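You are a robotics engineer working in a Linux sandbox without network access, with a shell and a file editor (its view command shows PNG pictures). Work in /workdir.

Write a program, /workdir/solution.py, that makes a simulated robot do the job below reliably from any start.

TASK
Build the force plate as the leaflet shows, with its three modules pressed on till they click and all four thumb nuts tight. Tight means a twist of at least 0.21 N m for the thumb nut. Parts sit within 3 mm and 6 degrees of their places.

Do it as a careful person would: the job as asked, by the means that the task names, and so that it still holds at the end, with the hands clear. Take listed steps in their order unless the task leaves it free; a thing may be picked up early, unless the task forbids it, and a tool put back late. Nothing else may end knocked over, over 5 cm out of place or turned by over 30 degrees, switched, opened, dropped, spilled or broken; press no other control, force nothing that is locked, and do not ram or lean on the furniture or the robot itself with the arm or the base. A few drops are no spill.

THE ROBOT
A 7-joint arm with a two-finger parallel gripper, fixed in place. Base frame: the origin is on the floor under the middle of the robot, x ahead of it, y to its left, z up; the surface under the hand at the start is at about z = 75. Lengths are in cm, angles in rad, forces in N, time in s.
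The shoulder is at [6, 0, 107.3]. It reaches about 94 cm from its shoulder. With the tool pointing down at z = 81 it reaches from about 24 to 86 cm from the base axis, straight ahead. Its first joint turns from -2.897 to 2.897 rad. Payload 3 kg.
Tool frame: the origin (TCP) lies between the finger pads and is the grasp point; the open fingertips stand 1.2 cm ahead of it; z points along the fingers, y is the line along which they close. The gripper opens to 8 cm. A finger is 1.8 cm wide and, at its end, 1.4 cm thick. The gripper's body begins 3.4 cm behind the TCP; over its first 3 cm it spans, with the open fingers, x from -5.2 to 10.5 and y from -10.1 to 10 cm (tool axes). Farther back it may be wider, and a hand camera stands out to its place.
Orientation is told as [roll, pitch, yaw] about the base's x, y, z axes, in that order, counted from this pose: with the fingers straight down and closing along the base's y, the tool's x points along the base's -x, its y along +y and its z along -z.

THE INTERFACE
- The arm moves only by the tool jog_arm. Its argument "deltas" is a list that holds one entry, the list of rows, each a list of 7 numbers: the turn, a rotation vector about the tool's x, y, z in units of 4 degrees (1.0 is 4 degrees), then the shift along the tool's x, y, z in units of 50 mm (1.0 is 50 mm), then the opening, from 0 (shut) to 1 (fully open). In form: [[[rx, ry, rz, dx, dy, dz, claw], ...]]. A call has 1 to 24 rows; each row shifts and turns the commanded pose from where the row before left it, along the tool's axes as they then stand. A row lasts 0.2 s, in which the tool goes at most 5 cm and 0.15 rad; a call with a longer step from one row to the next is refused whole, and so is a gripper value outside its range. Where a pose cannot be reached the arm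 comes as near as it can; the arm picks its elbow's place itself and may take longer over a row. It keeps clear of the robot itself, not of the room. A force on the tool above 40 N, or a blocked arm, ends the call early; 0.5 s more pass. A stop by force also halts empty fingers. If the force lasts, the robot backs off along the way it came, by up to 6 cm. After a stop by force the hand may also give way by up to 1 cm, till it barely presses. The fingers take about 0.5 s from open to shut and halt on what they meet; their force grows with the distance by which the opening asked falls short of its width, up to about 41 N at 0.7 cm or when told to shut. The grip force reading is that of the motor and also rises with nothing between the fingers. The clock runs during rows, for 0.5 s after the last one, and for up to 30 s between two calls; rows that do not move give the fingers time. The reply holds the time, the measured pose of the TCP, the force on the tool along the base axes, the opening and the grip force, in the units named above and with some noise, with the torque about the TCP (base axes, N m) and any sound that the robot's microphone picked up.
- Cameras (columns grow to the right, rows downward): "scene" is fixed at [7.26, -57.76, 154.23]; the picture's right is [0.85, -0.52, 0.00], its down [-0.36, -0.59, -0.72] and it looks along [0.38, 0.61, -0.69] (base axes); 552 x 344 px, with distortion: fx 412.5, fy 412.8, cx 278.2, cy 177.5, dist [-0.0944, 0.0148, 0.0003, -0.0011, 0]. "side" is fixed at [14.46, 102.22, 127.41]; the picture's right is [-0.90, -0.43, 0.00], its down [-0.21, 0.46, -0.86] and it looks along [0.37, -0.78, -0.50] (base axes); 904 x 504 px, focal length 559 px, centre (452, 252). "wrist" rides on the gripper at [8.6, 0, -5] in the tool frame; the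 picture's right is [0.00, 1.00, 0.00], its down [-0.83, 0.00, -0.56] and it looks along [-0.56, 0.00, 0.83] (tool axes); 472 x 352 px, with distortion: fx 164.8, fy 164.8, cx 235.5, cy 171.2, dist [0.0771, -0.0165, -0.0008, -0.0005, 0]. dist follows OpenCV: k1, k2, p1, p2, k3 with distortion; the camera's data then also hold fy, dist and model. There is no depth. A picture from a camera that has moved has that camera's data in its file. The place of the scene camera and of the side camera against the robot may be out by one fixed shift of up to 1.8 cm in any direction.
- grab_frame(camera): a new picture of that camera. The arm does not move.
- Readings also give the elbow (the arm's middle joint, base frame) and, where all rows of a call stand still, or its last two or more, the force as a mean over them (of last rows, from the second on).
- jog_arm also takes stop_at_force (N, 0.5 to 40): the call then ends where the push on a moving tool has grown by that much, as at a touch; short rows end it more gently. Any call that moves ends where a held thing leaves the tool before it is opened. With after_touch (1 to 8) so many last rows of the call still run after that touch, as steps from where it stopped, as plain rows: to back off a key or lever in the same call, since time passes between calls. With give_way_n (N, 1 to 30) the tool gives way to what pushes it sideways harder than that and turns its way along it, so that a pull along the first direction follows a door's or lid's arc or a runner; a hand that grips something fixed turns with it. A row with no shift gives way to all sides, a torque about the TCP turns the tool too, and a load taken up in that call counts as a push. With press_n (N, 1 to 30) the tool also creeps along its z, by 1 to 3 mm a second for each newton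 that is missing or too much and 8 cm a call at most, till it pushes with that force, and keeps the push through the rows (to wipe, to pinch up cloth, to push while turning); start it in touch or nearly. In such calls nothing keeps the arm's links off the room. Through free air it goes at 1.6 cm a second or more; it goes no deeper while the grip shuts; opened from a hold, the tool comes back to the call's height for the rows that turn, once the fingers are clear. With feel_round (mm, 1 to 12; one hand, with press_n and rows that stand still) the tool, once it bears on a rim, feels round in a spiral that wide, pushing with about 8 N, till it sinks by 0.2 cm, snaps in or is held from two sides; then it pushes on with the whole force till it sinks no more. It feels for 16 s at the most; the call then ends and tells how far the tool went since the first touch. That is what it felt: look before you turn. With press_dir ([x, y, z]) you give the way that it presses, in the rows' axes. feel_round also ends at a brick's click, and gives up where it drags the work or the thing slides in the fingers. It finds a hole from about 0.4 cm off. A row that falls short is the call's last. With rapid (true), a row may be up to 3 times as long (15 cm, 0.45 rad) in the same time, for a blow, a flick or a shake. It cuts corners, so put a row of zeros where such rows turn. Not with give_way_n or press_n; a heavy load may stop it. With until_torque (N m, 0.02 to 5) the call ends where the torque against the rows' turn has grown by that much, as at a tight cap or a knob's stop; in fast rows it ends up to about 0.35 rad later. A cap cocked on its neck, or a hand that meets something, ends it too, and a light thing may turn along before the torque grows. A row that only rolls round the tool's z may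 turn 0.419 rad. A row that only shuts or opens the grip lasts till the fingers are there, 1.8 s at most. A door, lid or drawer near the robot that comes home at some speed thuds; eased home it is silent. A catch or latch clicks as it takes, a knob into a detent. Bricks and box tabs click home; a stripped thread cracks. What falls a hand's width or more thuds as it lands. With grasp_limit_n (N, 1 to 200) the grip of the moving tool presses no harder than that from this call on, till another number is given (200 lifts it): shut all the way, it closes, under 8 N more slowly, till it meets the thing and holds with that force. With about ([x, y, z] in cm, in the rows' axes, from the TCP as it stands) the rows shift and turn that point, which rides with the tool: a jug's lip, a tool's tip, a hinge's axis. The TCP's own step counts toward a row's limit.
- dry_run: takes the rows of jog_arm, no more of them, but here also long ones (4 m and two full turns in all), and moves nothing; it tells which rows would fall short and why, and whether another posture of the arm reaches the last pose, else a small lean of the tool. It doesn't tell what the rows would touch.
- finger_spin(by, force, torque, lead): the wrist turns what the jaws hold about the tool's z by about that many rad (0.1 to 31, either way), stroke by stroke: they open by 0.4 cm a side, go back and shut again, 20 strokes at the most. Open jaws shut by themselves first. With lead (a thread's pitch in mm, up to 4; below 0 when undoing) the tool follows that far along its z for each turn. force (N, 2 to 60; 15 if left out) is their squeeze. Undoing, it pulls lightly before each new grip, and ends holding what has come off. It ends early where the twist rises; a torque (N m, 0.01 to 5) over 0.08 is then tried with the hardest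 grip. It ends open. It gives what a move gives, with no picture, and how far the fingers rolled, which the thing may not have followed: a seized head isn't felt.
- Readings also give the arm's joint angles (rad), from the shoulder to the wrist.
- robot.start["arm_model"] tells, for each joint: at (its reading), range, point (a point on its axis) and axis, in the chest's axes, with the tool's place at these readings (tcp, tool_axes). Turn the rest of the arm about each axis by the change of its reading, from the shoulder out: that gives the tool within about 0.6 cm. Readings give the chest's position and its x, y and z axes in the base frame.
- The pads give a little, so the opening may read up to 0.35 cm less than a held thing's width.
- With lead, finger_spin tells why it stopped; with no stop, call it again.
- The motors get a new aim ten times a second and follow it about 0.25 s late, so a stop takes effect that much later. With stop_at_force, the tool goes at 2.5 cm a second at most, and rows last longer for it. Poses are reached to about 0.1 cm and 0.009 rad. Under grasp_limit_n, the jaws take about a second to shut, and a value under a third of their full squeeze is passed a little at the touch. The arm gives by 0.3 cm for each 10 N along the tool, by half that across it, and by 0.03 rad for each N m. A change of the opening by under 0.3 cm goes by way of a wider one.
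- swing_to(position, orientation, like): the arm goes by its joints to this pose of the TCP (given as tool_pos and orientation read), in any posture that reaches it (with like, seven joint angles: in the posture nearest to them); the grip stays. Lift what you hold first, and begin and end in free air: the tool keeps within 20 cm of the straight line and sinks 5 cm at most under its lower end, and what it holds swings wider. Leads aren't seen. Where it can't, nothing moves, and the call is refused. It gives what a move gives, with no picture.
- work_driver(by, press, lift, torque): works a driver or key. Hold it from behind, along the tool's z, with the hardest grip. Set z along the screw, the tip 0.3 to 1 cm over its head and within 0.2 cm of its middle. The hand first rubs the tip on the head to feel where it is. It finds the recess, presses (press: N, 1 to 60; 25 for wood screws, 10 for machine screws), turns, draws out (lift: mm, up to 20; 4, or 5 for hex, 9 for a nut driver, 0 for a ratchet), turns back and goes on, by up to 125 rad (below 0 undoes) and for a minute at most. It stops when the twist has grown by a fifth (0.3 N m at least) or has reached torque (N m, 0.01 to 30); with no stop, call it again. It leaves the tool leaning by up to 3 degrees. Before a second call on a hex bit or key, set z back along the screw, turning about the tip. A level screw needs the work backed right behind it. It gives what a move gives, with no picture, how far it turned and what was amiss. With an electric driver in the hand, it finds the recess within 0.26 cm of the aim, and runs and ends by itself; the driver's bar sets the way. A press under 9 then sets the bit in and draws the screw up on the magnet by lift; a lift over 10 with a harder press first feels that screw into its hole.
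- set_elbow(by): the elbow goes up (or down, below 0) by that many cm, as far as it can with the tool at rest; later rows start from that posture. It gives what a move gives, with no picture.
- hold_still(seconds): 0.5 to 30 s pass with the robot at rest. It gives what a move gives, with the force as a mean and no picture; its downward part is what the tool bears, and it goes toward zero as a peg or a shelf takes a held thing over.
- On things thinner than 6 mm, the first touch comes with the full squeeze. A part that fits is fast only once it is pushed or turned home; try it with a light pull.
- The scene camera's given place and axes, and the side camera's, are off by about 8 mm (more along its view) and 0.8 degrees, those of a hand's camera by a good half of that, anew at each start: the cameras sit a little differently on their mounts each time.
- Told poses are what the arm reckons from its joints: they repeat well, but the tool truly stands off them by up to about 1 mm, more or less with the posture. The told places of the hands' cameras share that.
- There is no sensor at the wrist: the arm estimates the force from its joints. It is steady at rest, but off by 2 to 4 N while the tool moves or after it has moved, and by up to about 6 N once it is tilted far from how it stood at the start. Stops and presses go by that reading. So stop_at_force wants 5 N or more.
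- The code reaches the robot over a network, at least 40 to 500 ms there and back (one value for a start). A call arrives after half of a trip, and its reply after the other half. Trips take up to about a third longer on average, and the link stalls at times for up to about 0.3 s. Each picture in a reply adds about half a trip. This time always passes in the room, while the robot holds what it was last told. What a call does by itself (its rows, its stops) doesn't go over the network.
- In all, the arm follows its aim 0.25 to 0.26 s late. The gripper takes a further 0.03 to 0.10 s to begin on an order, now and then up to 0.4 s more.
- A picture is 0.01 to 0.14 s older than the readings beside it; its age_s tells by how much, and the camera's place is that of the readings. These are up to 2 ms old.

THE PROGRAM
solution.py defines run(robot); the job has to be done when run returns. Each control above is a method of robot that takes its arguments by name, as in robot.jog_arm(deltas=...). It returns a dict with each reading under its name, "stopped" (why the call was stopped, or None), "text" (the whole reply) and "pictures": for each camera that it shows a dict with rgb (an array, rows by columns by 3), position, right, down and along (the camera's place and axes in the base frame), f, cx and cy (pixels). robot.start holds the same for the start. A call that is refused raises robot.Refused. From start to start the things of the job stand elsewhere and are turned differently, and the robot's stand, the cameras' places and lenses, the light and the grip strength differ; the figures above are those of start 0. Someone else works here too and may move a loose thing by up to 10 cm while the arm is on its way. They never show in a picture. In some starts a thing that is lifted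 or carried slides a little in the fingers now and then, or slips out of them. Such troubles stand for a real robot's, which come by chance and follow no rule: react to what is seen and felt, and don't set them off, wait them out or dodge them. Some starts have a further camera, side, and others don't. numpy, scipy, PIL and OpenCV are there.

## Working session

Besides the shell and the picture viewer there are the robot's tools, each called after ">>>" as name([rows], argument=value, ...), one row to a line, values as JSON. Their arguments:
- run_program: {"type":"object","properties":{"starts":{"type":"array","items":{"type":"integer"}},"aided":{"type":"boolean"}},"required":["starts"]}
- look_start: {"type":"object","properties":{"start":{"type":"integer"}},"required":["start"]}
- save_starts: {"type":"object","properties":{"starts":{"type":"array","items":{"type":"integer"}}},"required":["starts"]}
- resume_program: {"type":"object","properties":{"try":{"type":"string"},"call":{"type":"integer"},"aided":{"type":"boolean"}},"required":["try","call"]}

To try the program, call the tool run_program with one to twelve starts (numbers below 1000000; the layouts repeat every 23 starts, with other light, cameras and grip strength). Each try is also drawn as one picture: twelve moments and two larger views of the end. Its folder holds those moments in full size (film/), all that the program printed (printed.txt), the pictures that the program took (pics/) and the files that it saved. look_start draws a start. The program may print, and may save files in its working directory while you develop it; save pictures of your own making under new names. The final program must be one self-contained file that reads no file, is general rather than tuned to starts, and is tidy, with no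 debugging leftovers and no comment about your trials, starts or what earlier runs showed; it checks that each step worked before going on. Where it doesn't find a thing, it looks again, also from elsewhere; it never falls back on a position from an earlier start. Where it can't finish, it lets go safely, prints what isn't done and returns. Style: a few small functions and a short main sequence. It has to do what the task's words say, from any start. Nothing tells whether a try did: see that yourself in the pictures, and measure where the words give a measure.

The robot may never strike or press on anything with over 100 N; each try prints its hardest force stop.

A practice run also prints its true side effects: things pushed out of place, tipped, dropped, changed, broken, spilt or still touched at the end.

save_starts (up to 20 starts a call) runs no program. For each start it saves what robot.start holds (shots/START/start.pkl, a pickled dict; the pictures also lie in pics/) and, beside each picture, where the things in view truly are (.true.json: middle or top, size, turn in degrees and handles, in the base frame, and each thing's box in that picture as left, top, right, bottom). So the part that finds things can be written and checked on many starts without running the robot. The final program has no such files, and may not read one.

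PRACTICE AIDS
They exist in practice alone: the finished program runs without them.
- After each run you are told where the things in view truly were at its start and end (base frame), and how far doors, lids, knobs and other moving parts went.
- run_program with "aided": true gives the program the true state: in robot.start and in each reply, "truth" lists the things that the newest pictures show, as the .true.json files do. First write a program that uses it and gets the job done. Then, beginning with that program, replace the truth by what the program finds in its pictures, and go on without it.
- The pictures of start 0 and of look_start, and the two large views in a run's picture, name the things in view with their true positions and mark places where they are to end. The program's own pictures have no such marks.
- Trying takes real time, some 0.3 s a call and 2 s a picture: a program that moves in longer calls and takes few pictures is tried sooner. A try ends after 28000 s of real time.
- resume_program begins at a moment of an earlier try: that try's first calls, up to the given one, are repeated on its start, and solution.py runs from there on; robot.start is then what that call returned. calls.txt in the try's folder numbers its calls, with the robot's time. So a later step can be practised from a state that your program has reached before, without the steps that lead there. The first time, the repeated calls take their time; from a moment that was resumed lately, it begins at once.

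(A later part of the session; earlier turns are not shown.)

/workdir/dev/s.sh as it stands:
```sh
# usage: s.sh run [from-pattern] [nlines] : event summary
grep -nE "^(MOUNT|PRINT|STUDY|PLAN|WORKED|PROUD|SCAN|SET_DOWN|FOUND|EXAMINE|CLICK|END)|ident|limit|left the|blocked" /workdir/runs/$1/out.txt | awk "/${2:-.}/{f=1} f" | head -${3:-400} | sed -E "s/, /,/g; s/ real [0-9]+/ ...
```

View /tmp/a.png

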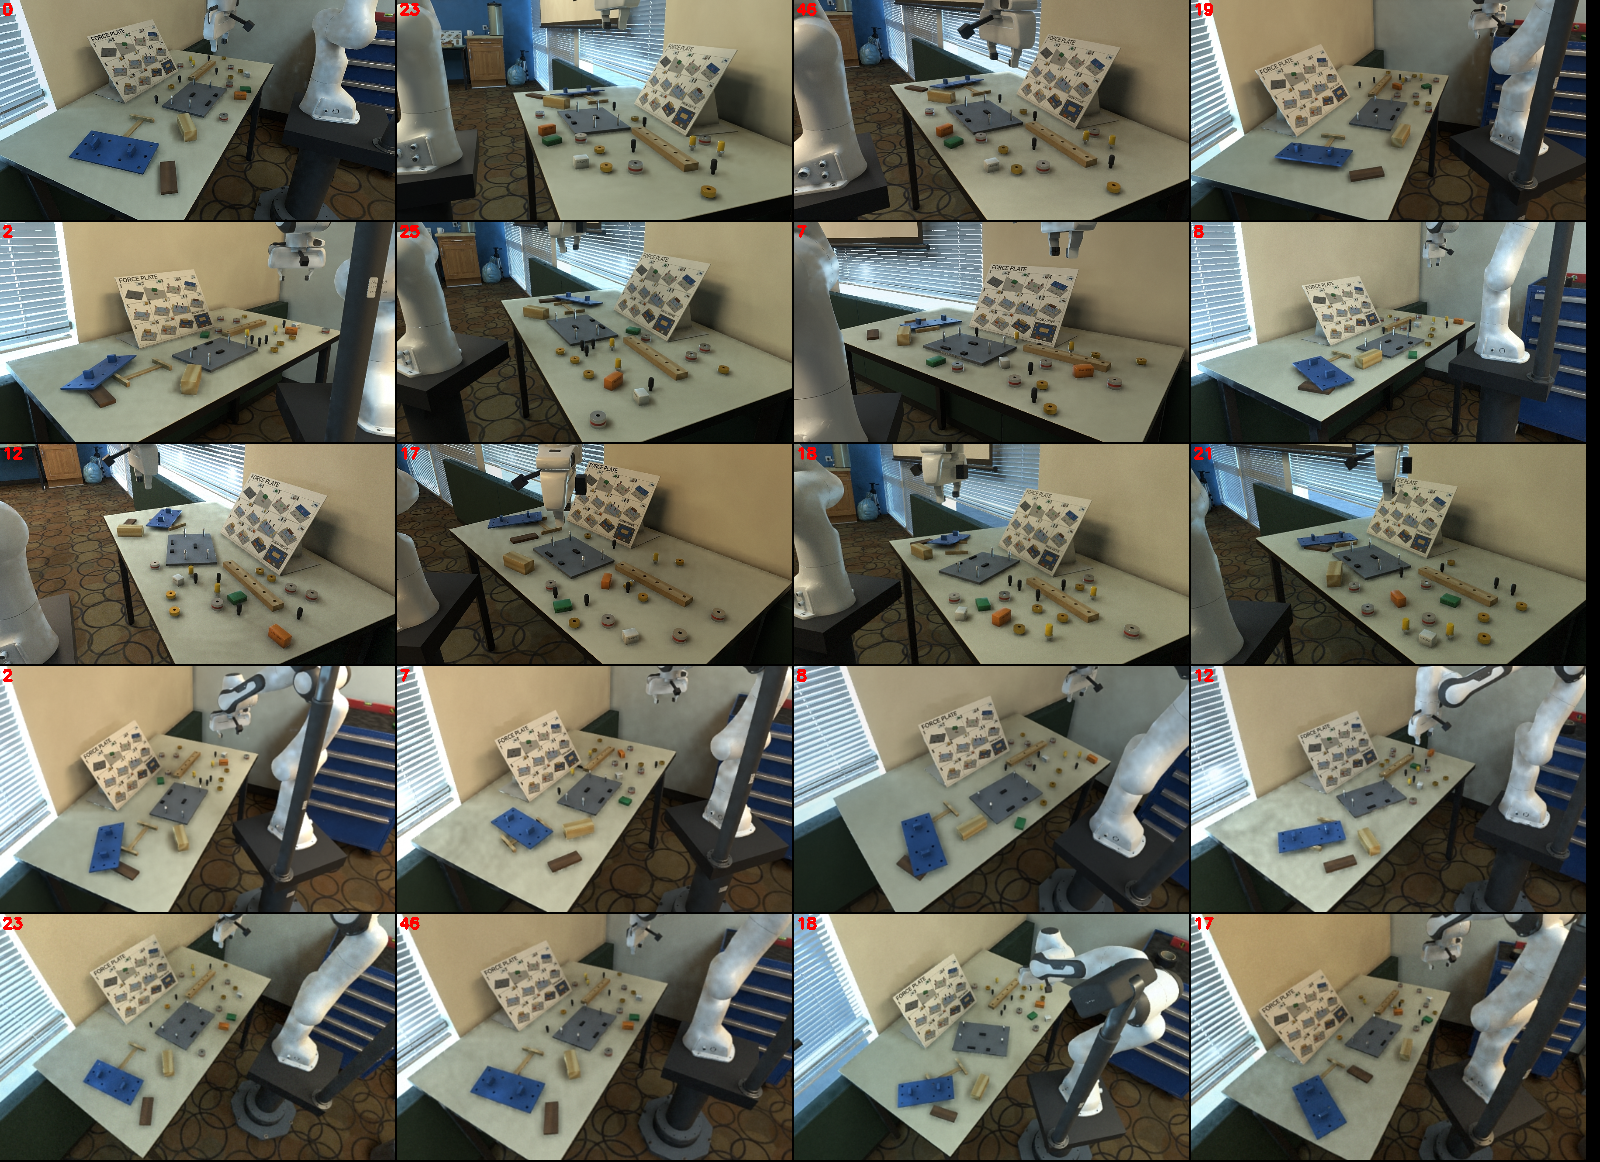

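```bash
cd /workdir && bash dev/s.sh 019_start50 "MOUNT 10" 150 | grep -v "ident\|EXAMINE" | awk '/MOUNT 12/{exit} {print}' | cut -d: -f2- | head -90
```

```text
MOUNT 10 vibration sensor t 915.6 call 563
FOUND vibration sensor [58.31,36.67,76.02] [180.0,87.0,43.4]
PLAN vibration sensor 59 cost 0.0 [34.6,60.6,76.5,8.9,-0.0,-0.0] open 3.2 STAGE
SET_DOWN 10 t 931.3 call 572
FOUND vibration sensor [62.52,13.51,76.01] [180.0,87.0,57.0]
PLAN vibration sensor 44 cost 1.7 [11.1,55.8,76.7,45.9,14.4,-13.9] open 3.2 
 #591 24 961.3 [49.18,42.54,86.6] [-0.143,0.544,1.717] F [-0.3,-0.5,0.1] stopped in row 24: the held thing left the tool {'heard': 'thud'} (5.3s)
PRINT vibration sensor: it slipped out of the fingers; trying again
STUDY vibration sensor 5 score 0.68 [53.66,39.76,76.05] [-180.0,87.0,88.5] low 0.02
FOUND vibration sensor [53.66,39.76,76.05] [-180.0,87.0,88.5]
PLAN vibration sensor 31 cost 2.7 [37.5,59.9,76.8,51.0,23.3,-18.9] open 3.2 
PRINT vibration sensor: it slipped out of the fingers; trying again
FOUND vibration sensor None
STUDY vibration sensor 5 score 0.72 [39.5,18.88,74.96] [0.0,0.0,-96.4] low -0.04
FOUND vibration sensor [39.5,18.88,74.96] [0.0,0.0,-96.4]
PLAN vibration sensor 199 cost 0.0 [29.4,38.5,78.3,39.2,0.0,0.0] open 3.2 
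WORKED vibration sensor 3.72 [10.79,12.29,-4.24,2.69,0.77,32.42]
WORKED vibration sensor 2.61 [10.21,11.88,-3.18,2.96,0.81,30.6]
WORKED vibration sensor 1.77 [9.56,11.7,-2.54,4.21,0.48,29.03]
PRINT vibration sensor: it would not go in; trying again
STUDY vibration sensor 4 score 0.69 [37.35,49.01,78.93] [0.0,0.0,-136.8] low -0.07
FOUND vibration sensor [37.35,49.01,78.93] [0.0,0.0,-136.8]
PLAN vibration sensor 45 cost 0.1 [57.4,58.2,82.2,105.8,0.0,-0.0] open 3.2 
PRINT vibration sensor: its place is out of reach; trying again
STUDY vibration sensor 4 score 0.65 [37.44,48.84,78.94] [0.0,0.0,126.8] low -0.06
FOUND vibration sensor [37.44,48.84,78.94] [0.0,0.0,126.8]
PLAN vibration sensor 40 cost 0.1 [57.2,58.1,82.2,99.6,-0.0,0.0] open 3.2 
PRINT vibration sensor: it slipped out of the fingers; trying again
STUDY vibration sensor 1 score 0.81 [37.48,49.02,80.07] [-180.0,87.0,-39.0] low 0.04
FOUND vibration sensor [37.48,49.02,80.07] [-180.0,87.0,-39.0]
PLAN vibration sensor 99 cost 4.4 [60.5,58.7,80.7,-99.5,-19.7,3.3] open 3.2 
SET_DOWN 10 t 1265.1 call 1341
STUDY vibration sensor 5 score 0.66 [65.47,9.45,76.01] [180.0,87.0,-30.6] low -0.01
FOUND vibration sensor [65.47,9.45,76.01] [180.0,87.0,-30.6]
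PLAN vibration sensor 74 cost 1.7 [11.1,57.7,76.7,-41.7,-13.3,-14.9] open 3.2 
WORKED vibration sensor 10.50 [25.93,8.56,20.15,-13.17,-8.8,59.54]
WORKED vibration sensor 10.72 [26.14,8.53,20.04,-16.43,-8.04,61.16]
WORKED vibration sensor 10.85 [26.41,7.82,20.06,-16.5,-8.7,59.96]
PRINT vibration sensor: it would not go in; trying again
STUDY vibration sensor 5 score 0.67 [50.76,13.41,76.06] [180.0,87.0,-47.7] low 0.03
FOUND vibration sensor [50.76,13.41,76.06] [180.0,87.0,-47.7]
PLAN vibration sensor 67 cost 0.0 [20.4,45.4,76.5,111.9,-0.0,0.0] open 3.2 STAGE
SET_DOWN 10 t 1455.5 call 1463
STUDY vibration sensor 5 score 0.70 [58.61,25.52,76.0] [180.0,87.0,-29.4] low -0.02
FOUND vibration sensor [58.61,25.52,76.0] [180.0,87.0,-29.4]
PLAN vibration sensor 63 cost 0.0 [28.6,56.7,76.5,122.0,-0.0,0.0] open 3.2 STAGE
SET_DOWN 10 t 1501.1 call 1493
STUDY vibration sensor 5 score 0.68 [55.47,11.57,76.04] [180.0,87.0,-29.8] low 0.01
FOUND vibration sensor [55.47,11.57,76.04] [180.0,87.0,-29.8]
PLAN vibration sensor 63 cost 0.1 [15.8,48.4,76.5,-45.7,0.0,-0.0] open 3.2 STAGE
SET_DOWN 10 t 1552.4 call 1524
STUDY vibration sensor 5 score 0.69 [57.55,25.48,76.01] [-180.0,87.0,58.7] low -0.02
FOUND vibration sensor [57.55,25.48,76.01] [-180.0,87.0,58.7]
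PLAN vibration sensor 42 cost 0.0 [24.5,54.7,76.5,34.3,0.0,0.0] open 3.2 STAGE
SET_DOWN 10 t 1597.8 call 1553
STUDY vibration sensor 5 score 0.73 [49.02,35.92,76.02] [-180.0,87.0,89.6] low -0.00
FOUND vibration sensor [49.02,35.92,76.02] [-180.0,87.0,89.6]
PLAN vibration sensor 26 cost 0.0 [37.2,54.0,76.5,52.4,0.0,0.0] open 3.2 STAGE
SET_DOWN 10 t 1644.8 call 1589
STUDY vibration sensor 5 score 0.70 [58.58,22.55,76.0] [180.0,87.0,59.5] low -0.02
FOUND vibration sensor [58.58,22.55,76.0] [180.0,87.0,59.5]
PLAN vibration sensor 37 cost 0.0 [21.2,54.6,76.5,38.4,0.0,0.0] open 3.2 STAGE
SET_DOWN 10 t 1689.3 call 1618
PRINT FAILED 10 vibration sensor the vibration sensor could not be put in place
MOUNT 11 vibration sensor t 1701.4 call 1626
STUDY vibration sensor 5 score 0.66 [65.41,9.64,76.07] [180.0,87.0,-30.6] low 0.04
FOUND vibration sensor [65.41,9.64,76.07] [180.0,87.0,-30.6]
PLAN vibration sensor 76 cost 0.9 [11.3,57.7,76.6,-42.0,-6.7,-7.4] open 3.2 
WORKED vibration sensor -0.77 [-0.74,-0.02,0.34,0.05,-0.22,0.06]
PROUD vibration sensor -0.4 [0.65,0.56,0.76]
```

```bash
cd /workdir && bash dev/s.sh 019_start49 "MOUNT 14" 250 | grep -v "ident\|EXAMINE\|FOUND" | awk '/MOUNT 16/{exit} {print}' | cut -d: -f2- | head -70
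```

```text
MOUNT 14 fence peg t 1101.2 call 675
STUDY fence peg 5 score 0.13 [62.26,41.61,77.06] [-69.7,90.0,0.0] low 0.17
STUDY fence peg 5 score 0.62 [31.78,27.2,75.0] [0.0,0.0,-20.4] low 0.00
PLAN fence peg 279 cost 0.0 [46.5,37.5,77.9,38.1,0.0,0.0] open 3.0 
WORKED fence peg 0.12 [-0.01,-0.01,-0.12,-0.0,-0.12,0.02]
PROUD fence peg -0.05 [0.69,0.9,0.37]
MOUNT 15 fence peg t 1177.5 call 726
STUDY fence peg 5 score 0.64 [71.27,15.12,74.97] [0.0,0.0,-45.2] low -0.03
PLAN fence peg 369 cost 0.0 [13.0,67.0,77.9,46.7,0.0,0.0] open 3.0 
PRINT fence peg: it slipped out of the fingers; trying again
STUDY fence peg 5 score 0.67 [71.24,15.07,75.81] [141.3,90.0,0.0] low 0.12
PLAN fence peg 56 cost 0.0 [11.9,64.4,76.5,26.8,0.0,0.0] open 3.0 STAGE
SET_DOWN 15 t 1246.5 call 771
STUDY fence peg 5 score 0.66 [56.34,18.02,75.74] [120.4,90.0,0.0] low 0.06
PLAN fence peg 46 cost 0.0 [17.6,51.3,76.5,42.0,-0.0,-0.0] open 3.0 STAGE
SET_DOWN 15 t 1290.0 call 800
STUDY fence peg 5 score 0.65 [68.12,13.26,75.79] [120.7,90.0,0.0] low 0.10
PLAN fence peg 52 cost 0.0 [10.1,61.6,76.5,49.3,-0.0,-0.0] open 3.0 STAGE
SET_DOWN 15 t 1333.8 call 829
STUDY fence peg 5 score 0.66 [56.57,18.05,75.79] [119.6,90.0,0.0] low 0.11
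PLAN fence peg 40 cost 0.0 [17.5,51.5,76.5,42.8,0.0,0.0] open 3.0 STAGE
SET_DOWN 15 t 1377.2 call 858
 #860 14 1380.5 [64.83,5.62,81.95] [0.0,0.0,1.046] F [0.2,0.5,-1.1] stopped in row 14: the held thing left the tool (3.2s)
PRINT fence peg: it slipped out of the fingers; trying again
STUDY fence peg 5 score 0.63 [59.82,1.71,75.74] [-71.7,90.0,0.0] low 0.05
PLAN fence peg 80 cost 0.0 [4.7,54.9,76.5,67.0,-0.0,-0.0] open 3.0 STAGE
SET_DOWN 15 t 1417.7 call 887
STUDY fence peg 5 score 0.65 [59.01,15.62,75.77] [-148.6,90.0,0.0] low 0.09
PLAN fence peg 96 cost 0.1 [18.7,53.4,76.5,-50.2,0.0,-0.0] open 3.0 STAGE
SET_DOWN 15 t 1468.0 call 918
STUDY fence peg 5 score 0.66 [66.27,8.05,75.72] [120.4,90.0,0.0] low 0.03
PLAN fence peg 44 cost 0.0 [5.4,59.1,76.5,54.2,0.0,0.0] open 3.0 STAGE
SET_DOWN 15 t 1512.2 call 947
STUDY fence peg 5 score 0.65 [56.18,17.16,75.73] [120.3,90.0,0.0] low 0.05
PLAN fence peg 44 cost 0.0 [16.7,50.9,76.5,43.0,0.0,0.0] open 3.0 STAGE
SET_DOWN 15 t 1555.2 call 976
STUDY fence peg 5 score 0.66 [66.3,8.17,75.75] [119.9,90.0,0.0] low 0.07
PLAN fence peg 42 cost 0.0 [5.5,59.1,76.5,54.6,-0.0,-0.0] open 3.0 STAGE
SET_DOWN 15 t 1599.4 call 1005
STUDY fence peg 5 score 0.69 [56.42,18.13,75.79] [119.6,90.0,0.0] low 0.11
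PLAN fence peg 40 cost 0.0 [17.7,51.4,76.5,42.8,0.0,0.0] open 3.0 STAGE
SET_DOWN 15 t 1642.9 call 1034
STUDY fence peg 5 score 0.65 [66.28,9.1,75.76] [120.2,90.0,0.0] low 0.08
PLAN fence peg 43 cost 0.0 [6.4,59.2,76.5,53.4,-0.0,-0.0] open 3.0 STAGE
SET_DOWN 15 t 1687.0 call 1063
STUDY fence peg 5 score 0.66 [55.24,18.16,75.81] [120.2,90.0,0.0] low 0.13
PLAN fence peg 42 cost 0.0 [18.1,50.3,76.5,41.6,0.0,0.0] open 3.0 STAGE
SET_DOWN 15 t 1729.7 call 1092
STUDY fence peg 5 score 0.66 [66.25,9.17,75.75] [120.6,90.0,0.0] low 0.07
PLAN fence peg 42 cost 0.0 [6.5,59.2,76.5,52.9,-0.0,-0.0] open 3.0 STAGE
SET_DOWN 15 t 1773.7 call 1121
PRINT FAILED 15 fence peg the fence peg could not be put in place
```

```bash
cd /workdir && n=$(grep -n "WORKED vibration sensor 3.72" runs/019_start50/out.txt | cut -d: -f1); sed -n "$((n-20)),$((n+2))p" runs/019_start50/out.txt | cut -c1-230; n=$(grep -n "WORKED vibration sensor 10.50" runs/019_start50/out.txt | cut -d: -f1); sed -n "$((n-19)),$((n-6))p" runs/019_start50/out.txt | cut -c1-230; grep -h " dry [^ ]" runs/019_*/out.txt | sed -E 's/ #[0-9]+ //; s/[0-9.]+/N/g' | cut -c1-150| sort | uniq -c | sort -rn | head; grep -c " dry [^ ]" runs/019_*/out.txt
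```

```text
 #649 dry row 17, 18, 19, 20, 21 (row 17: joint 1 at its end (1 is at the shoulder); short by 1.6 cm and 0.0 rad; another posture of the arm reaches the last po (0.6s)
 #650 dry  (0.6s)
 #651 24  1047.4 [36.51, 46.55, 89.54] [-0.002, -0.002, 2.498] F [1.0, 0.0, -0.1] T [0.06, 0.03, 0.05] g 1.59 39.7 q [-1.7, 2.1, -1.2, 1.3, -0.8]   (7.4s)
 #652 14  1048.3 [36.28, 47.01, 89.48] [0.0, -0.002, 2.522] F [-0.5, 0.2, -0.2] T [-0.06, -0.07, 0.07] g 1.59 39.8 q [-1.6, 2.1, -1.4, 1.5, -0.7]  {'out of reach, approached as far as the arm can': 'row 1 (row 1: joint 1 at its en
 #653 PIC 110 (1.0s)
HELD vibration sensor sup 0.75 0.83 move [-0.14, -0.02, -0.0] [-0.75, 1.65, 0.01]
HOST deck plate [0.93, 0.93] [0.01, 0.02, 0.02, 0.02, 0.03, -0.03]
 #654 18  1049.9 [36.33, 46.96, 89.41] [0.0, -0.002, 2.524] F [0.6, -1.2, -0.5] T [0.14, 0.1, 0.09] g 1.59 40.4 q [-1.6, 2.1, -1.4, 1.5, -0.7]  {'out of reach, approached as far as the arm can': 'row 1 (row 1: joint 1 at its end (
 #655 PIC 111 (0.8s)
HELD vibration sensor sup 0.76 0.83 move [-0.0, 0.0, 0.0] [-0.12, -0.01, 0.0]
HOST deck plate [0.93, 0.92] [0.01, 0.01, 0.02, 0.07, 0.04, -0.0]
 #656 18  1051.4 [36.32, 46.98, 89.42] [0.0, -0.002, 2.524] F [0.9, -0.7, -0.7] T [0.11, 0.11, 0.07] g 1.59 39.8 q [-1.6, 2.1, -1.4, 1.5, -0.7]  {'out of reach, approached as far as the arm can': 'row 1 (row 1: joint 1 at its end 
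 #657 24 {'stop_at_force': 7} 1056.8 [37.09, 47.57, 88.26] [-0.025, -0.016, 2.55] F [-0.1, 0.9, -0.1] T [-0.07, -0.09, 0.01] g 1.59 40.4 q [-1.6, 2.1, -1.5, 1.5, -0.8]   (6.1s)
 #658 24 {'stop_at_force': 7} 1060.0 [37.73, 47.88, 87.55] [-0.037, -0.026, 2.56] F [0.4, 0.1, 0.3] T [0.0, 0.03, 0.02] g 1.59 40.0 q [-1.6, 2.0, -1.5, 1.5, -0.8]  {'out of reach, approached as far as the arm can': 'row 13 (row 13
 #659 13 {'stop_at_force': 7} 1063.2 [38.8, 48.11, 86.94] [-0.044, -0.031, 2.569] F [-0.1, 0.3, 0.8] T [-0.07, -0.05, 0.08] g 1.59 40.0 q [-1.6, 2.0, -1.6, 1.5, -0.8]   (4.3s)
  short 5.84
 #660 4 {'press_n': 9} 1064.5 [38.82, 48.13, 85.74] [-0.044, -0.031, 2.569] F [0.1, 0.0, -0.2] T [0.01, -0.06, 0.06] g 1.59 40.0 q [-1.6, 2.0, -1.6, 1.5, -0.8]   (1.9s)
 #661 1  1065.3 [38.84, 48.15, 86.0] [-0.044, -0.033, 2.569] F [0.4, 0.4, 0.6] T [-0.07, 0.0, -0.02] g 1.59 40.0 q [-1.6, 2.0, -1.6, 1.5, -0.8]   (1.1s)
 #662 4 {'press_n': 10, 'feel_round': 4} 1083.1 [38.71, 48.28, 84.82] [-0.051, -0.031, 2.569] F [0.1, 0.2, 8.9] T [-0.15, -0.03, 0.16] g 1.59 40.1 q [-1.6, 2.0, -1.6, 1.5, -0.8]  {'out of reach, approached as far as the arm can': 
 #663 1  1083.9 [38.71, 48.16, 84.83] [-0.047, -0.033, 2.585] F [1.5, 0.3, 0.6] T [-0.19, 0.16, -0.06] g 1.59 40.3 q [-1.6, 2.0, -1.6, 1.5, -0.8]   (2.2s)
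WORKED vibration sensor 3.72 [10.79, 12.29, -4.24, 2.69, 0.77, 32.42]
 #664 1  1084.8 [38.76, 48.17, 85.75] [-0.049, -0.033, 2.585] F [0.0, 0.3, 0.5] T [-0.1, -0.02, 0.05] g 1.59 40.3 q [-1.6, 2.0, -1.6, 1.5, -0.8]   (1.4s)
 #665 PIC 112 (0.9s)
HELD vibration sensor sup 0.7 0.86 move [-0.84, 0.01, 1.82] [-0.06, 16.06, -0.14]
HOST deck plate [0.46, 0.44] [-0.02, 0.75, -0.0, 0.01, 0.0, -5.11]
 #1386 24  1331.4 [40.48, 32.51, 94.08] [-0.688, 0.41, 0.981] F [0.1, 0.7, -1.2] T [-0.15, -0.05, -0.03] g 1.54 40.2 q [-1.6, 2.2, -1.4, 2.1, 0.7]  {'out of reach, approached as far as the arm can': 'row 1 (row 1: joint 1 at its e
 #1387 10  1332.2 [40.68, 32.53, 94.17] [-0.689, 0.41, 0.981] F [-0.6, 1.0, 0.3] T [-0.14, -0.06, 0.0] g 1.54 40.5 q [-1.6, 2.1, -1.4, 2.1, 0.7]  {'out of reach, approached as far as the arm can': 'row 1 (row 1: joint 1 at its end
 #1388 PIC 136 (0.8s)
HELD vibration sensor sup 0.86 0.86 move [-0.0, 0.01, -0.0] [-0.07, -0.04, -0.11]
HOST deck plate [0.49, 0.41] [0.27, 0.15, -0.0, 0.01, 0.0, -1.19]
 #1389 24  1333.8 [40.69, 32.51, 94.16] [-0.682, 0.403, 0.974] F [-0.1, 1.1, 0.4] T [-0.14, 0.01, -0.06] g 1.54 39.9 q [-1.6, 2.1, -1.4, 2.1, 0.7]  {'out of reach, approached as far as the arm can': 'row 1 (row 1: joint 1 at its e
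 #1390 10  1334.5 [40.79, 32.62, 94.28] [-0.686, 0.407, 0.976] F [-0.9, 0.7, 0.6] T [-0.07, -0.07, 0.02] g 1.54 39.7 q [-1.6, 2.1, -1.4, 2.1, 0.7]  {'out of reach, approached as far as the arm can': 'row 1 (row 1: joint 1 at its e
 #1391 24 {'stop_at_force': 7} 1335.5 [40.67, 32.67, 94.15] [-0.678, 0.412, 0.988] F [0.5, 0.7, 0.1] T [-0.14, -0.02, -0.09] g 1.54 40.1 q [-1.6, 2.1, -1.4, 2.0, 0.6]  {'out of reach, approached as far as the arm can': 'row 2 (row
 #1392 24 {'stop_at_force': 7} 1336.7 [40.68, 32.77, 94.1] [-0.679, 0.412, 0.997] F [0.9, 0.4, -0.5] T [-0.17, 0.01, -0.13] g 1.54 40.3 q [-1.6, 2.1, -1.4, 2.1, 0.6]  {'out of reach, approached as far as the arm can': 'row 3 (row 
 #1393 24 {'stop_at_force': 7} 1337.7 [40.81, 32.81, 94.16] [-0.675, 0.412, 0.997] F [0.5, -0.5, -0.2] T [-0.02, -0.04, -0.01] g 1.54 39.6 q [-1.6, 2.1, -1.4, 2.1, 0.6]  {'out of reach, approached as far as the arm can': 'row 2 (r
 #1394 24 {'stop_at_force': 7} 1339.5 [41.21, 32.98, 94.37] [-0.667, 0.412, 1.002] F [0.2, -0.9, -0.3] T [0.03, -0.01, 0.05] g 1.54 39.7 q [-1.6, 2.1, -1.4, 2.1, 0.6]  {'out of reach, approached as far as the arm can': 'row 6 (row
 #1395 19 {'stop_at_force': 7} 1340.4 [41.38, 33.04, 94.43] [-0.66, 0.417, 1.014] F [0.6, 0.1, -0.3] T [-0.07, 0.08, -0.07] g 1.54 40.3 q [-1.6, 2.1, -1.4, 2.1, 0.6]  {'out of reach, approached as far as the arm can': 'row 2 (row 
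     97 dry row N (row N: joint N at its end (N is at the shoulder); short by N cm and N rad; another posture of the arm reaches the last pose) (Ns)
     86 dry row N, N (row N: joint N at its end (N is at the shoulder); short by N cm and N rad; another posture of the arm reaches the last pose) (Ns)
     53 dry row N, N, N, N (row N: joint N at its end (N is at the shoulder); short by N cm and N rad; another posture of the arm reaches the last pose) (Ns)
     24 dry row N, N, N (row N: joint N at its end (N is at the shoulder); short by N cm and N rad; another posture of the arm reaches the last pose) (Ns)
     21 dry row N, N, N, N, N (row N: joint N at its end (N is at the shoulder); short by N cm and N rad; another posture of the arm reaches the last pose) (N
     20 dry row N, N, N, N, N, N, N (row N: joint N at its end (N is at the shoulder); short by N cm and N rad; another posture of the arm reaches the last  (
     16 dry row N, N, N, N, N, N (row N: joint N at its end (N is at the shoulder); short by N cm and N rad; another posture of the arm reaches the last pos (
     15 dry row N (row N: joint N, N at its end (N is at the shoulder); short by N cm and N rad; another posture of the arm reaches the last pose) (Ns)
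     11 dry row N, N, N, N, N, N, N, N, N (row N: joint N at its end (N is at the shoulder); short by N cm and N rad; another posture of the arm reaches (Ns)
     11 dry row N, N, N (row N: joint N, N at its end (N is at the shoulder); short by N cm and N rad; another posture of the arm reaches the last pose) (Ns)
runs/019_start10/out.txt:0
runs/019_start11/out.txt:1
runs/019_start14/out.txt:0
runs/019_start19/out.txt:0
runs/019_start20/out.txt:0
runs/019_start21/out.txt:0
runs/019_start22/out.txt:0
runs/019_start48/out.txt:1
runs/019_start49/out.txt:1
runs/019_start50/out.txt:611
runs/019_start69/out.txt:0
runs/019_start9/out.txt:19
```

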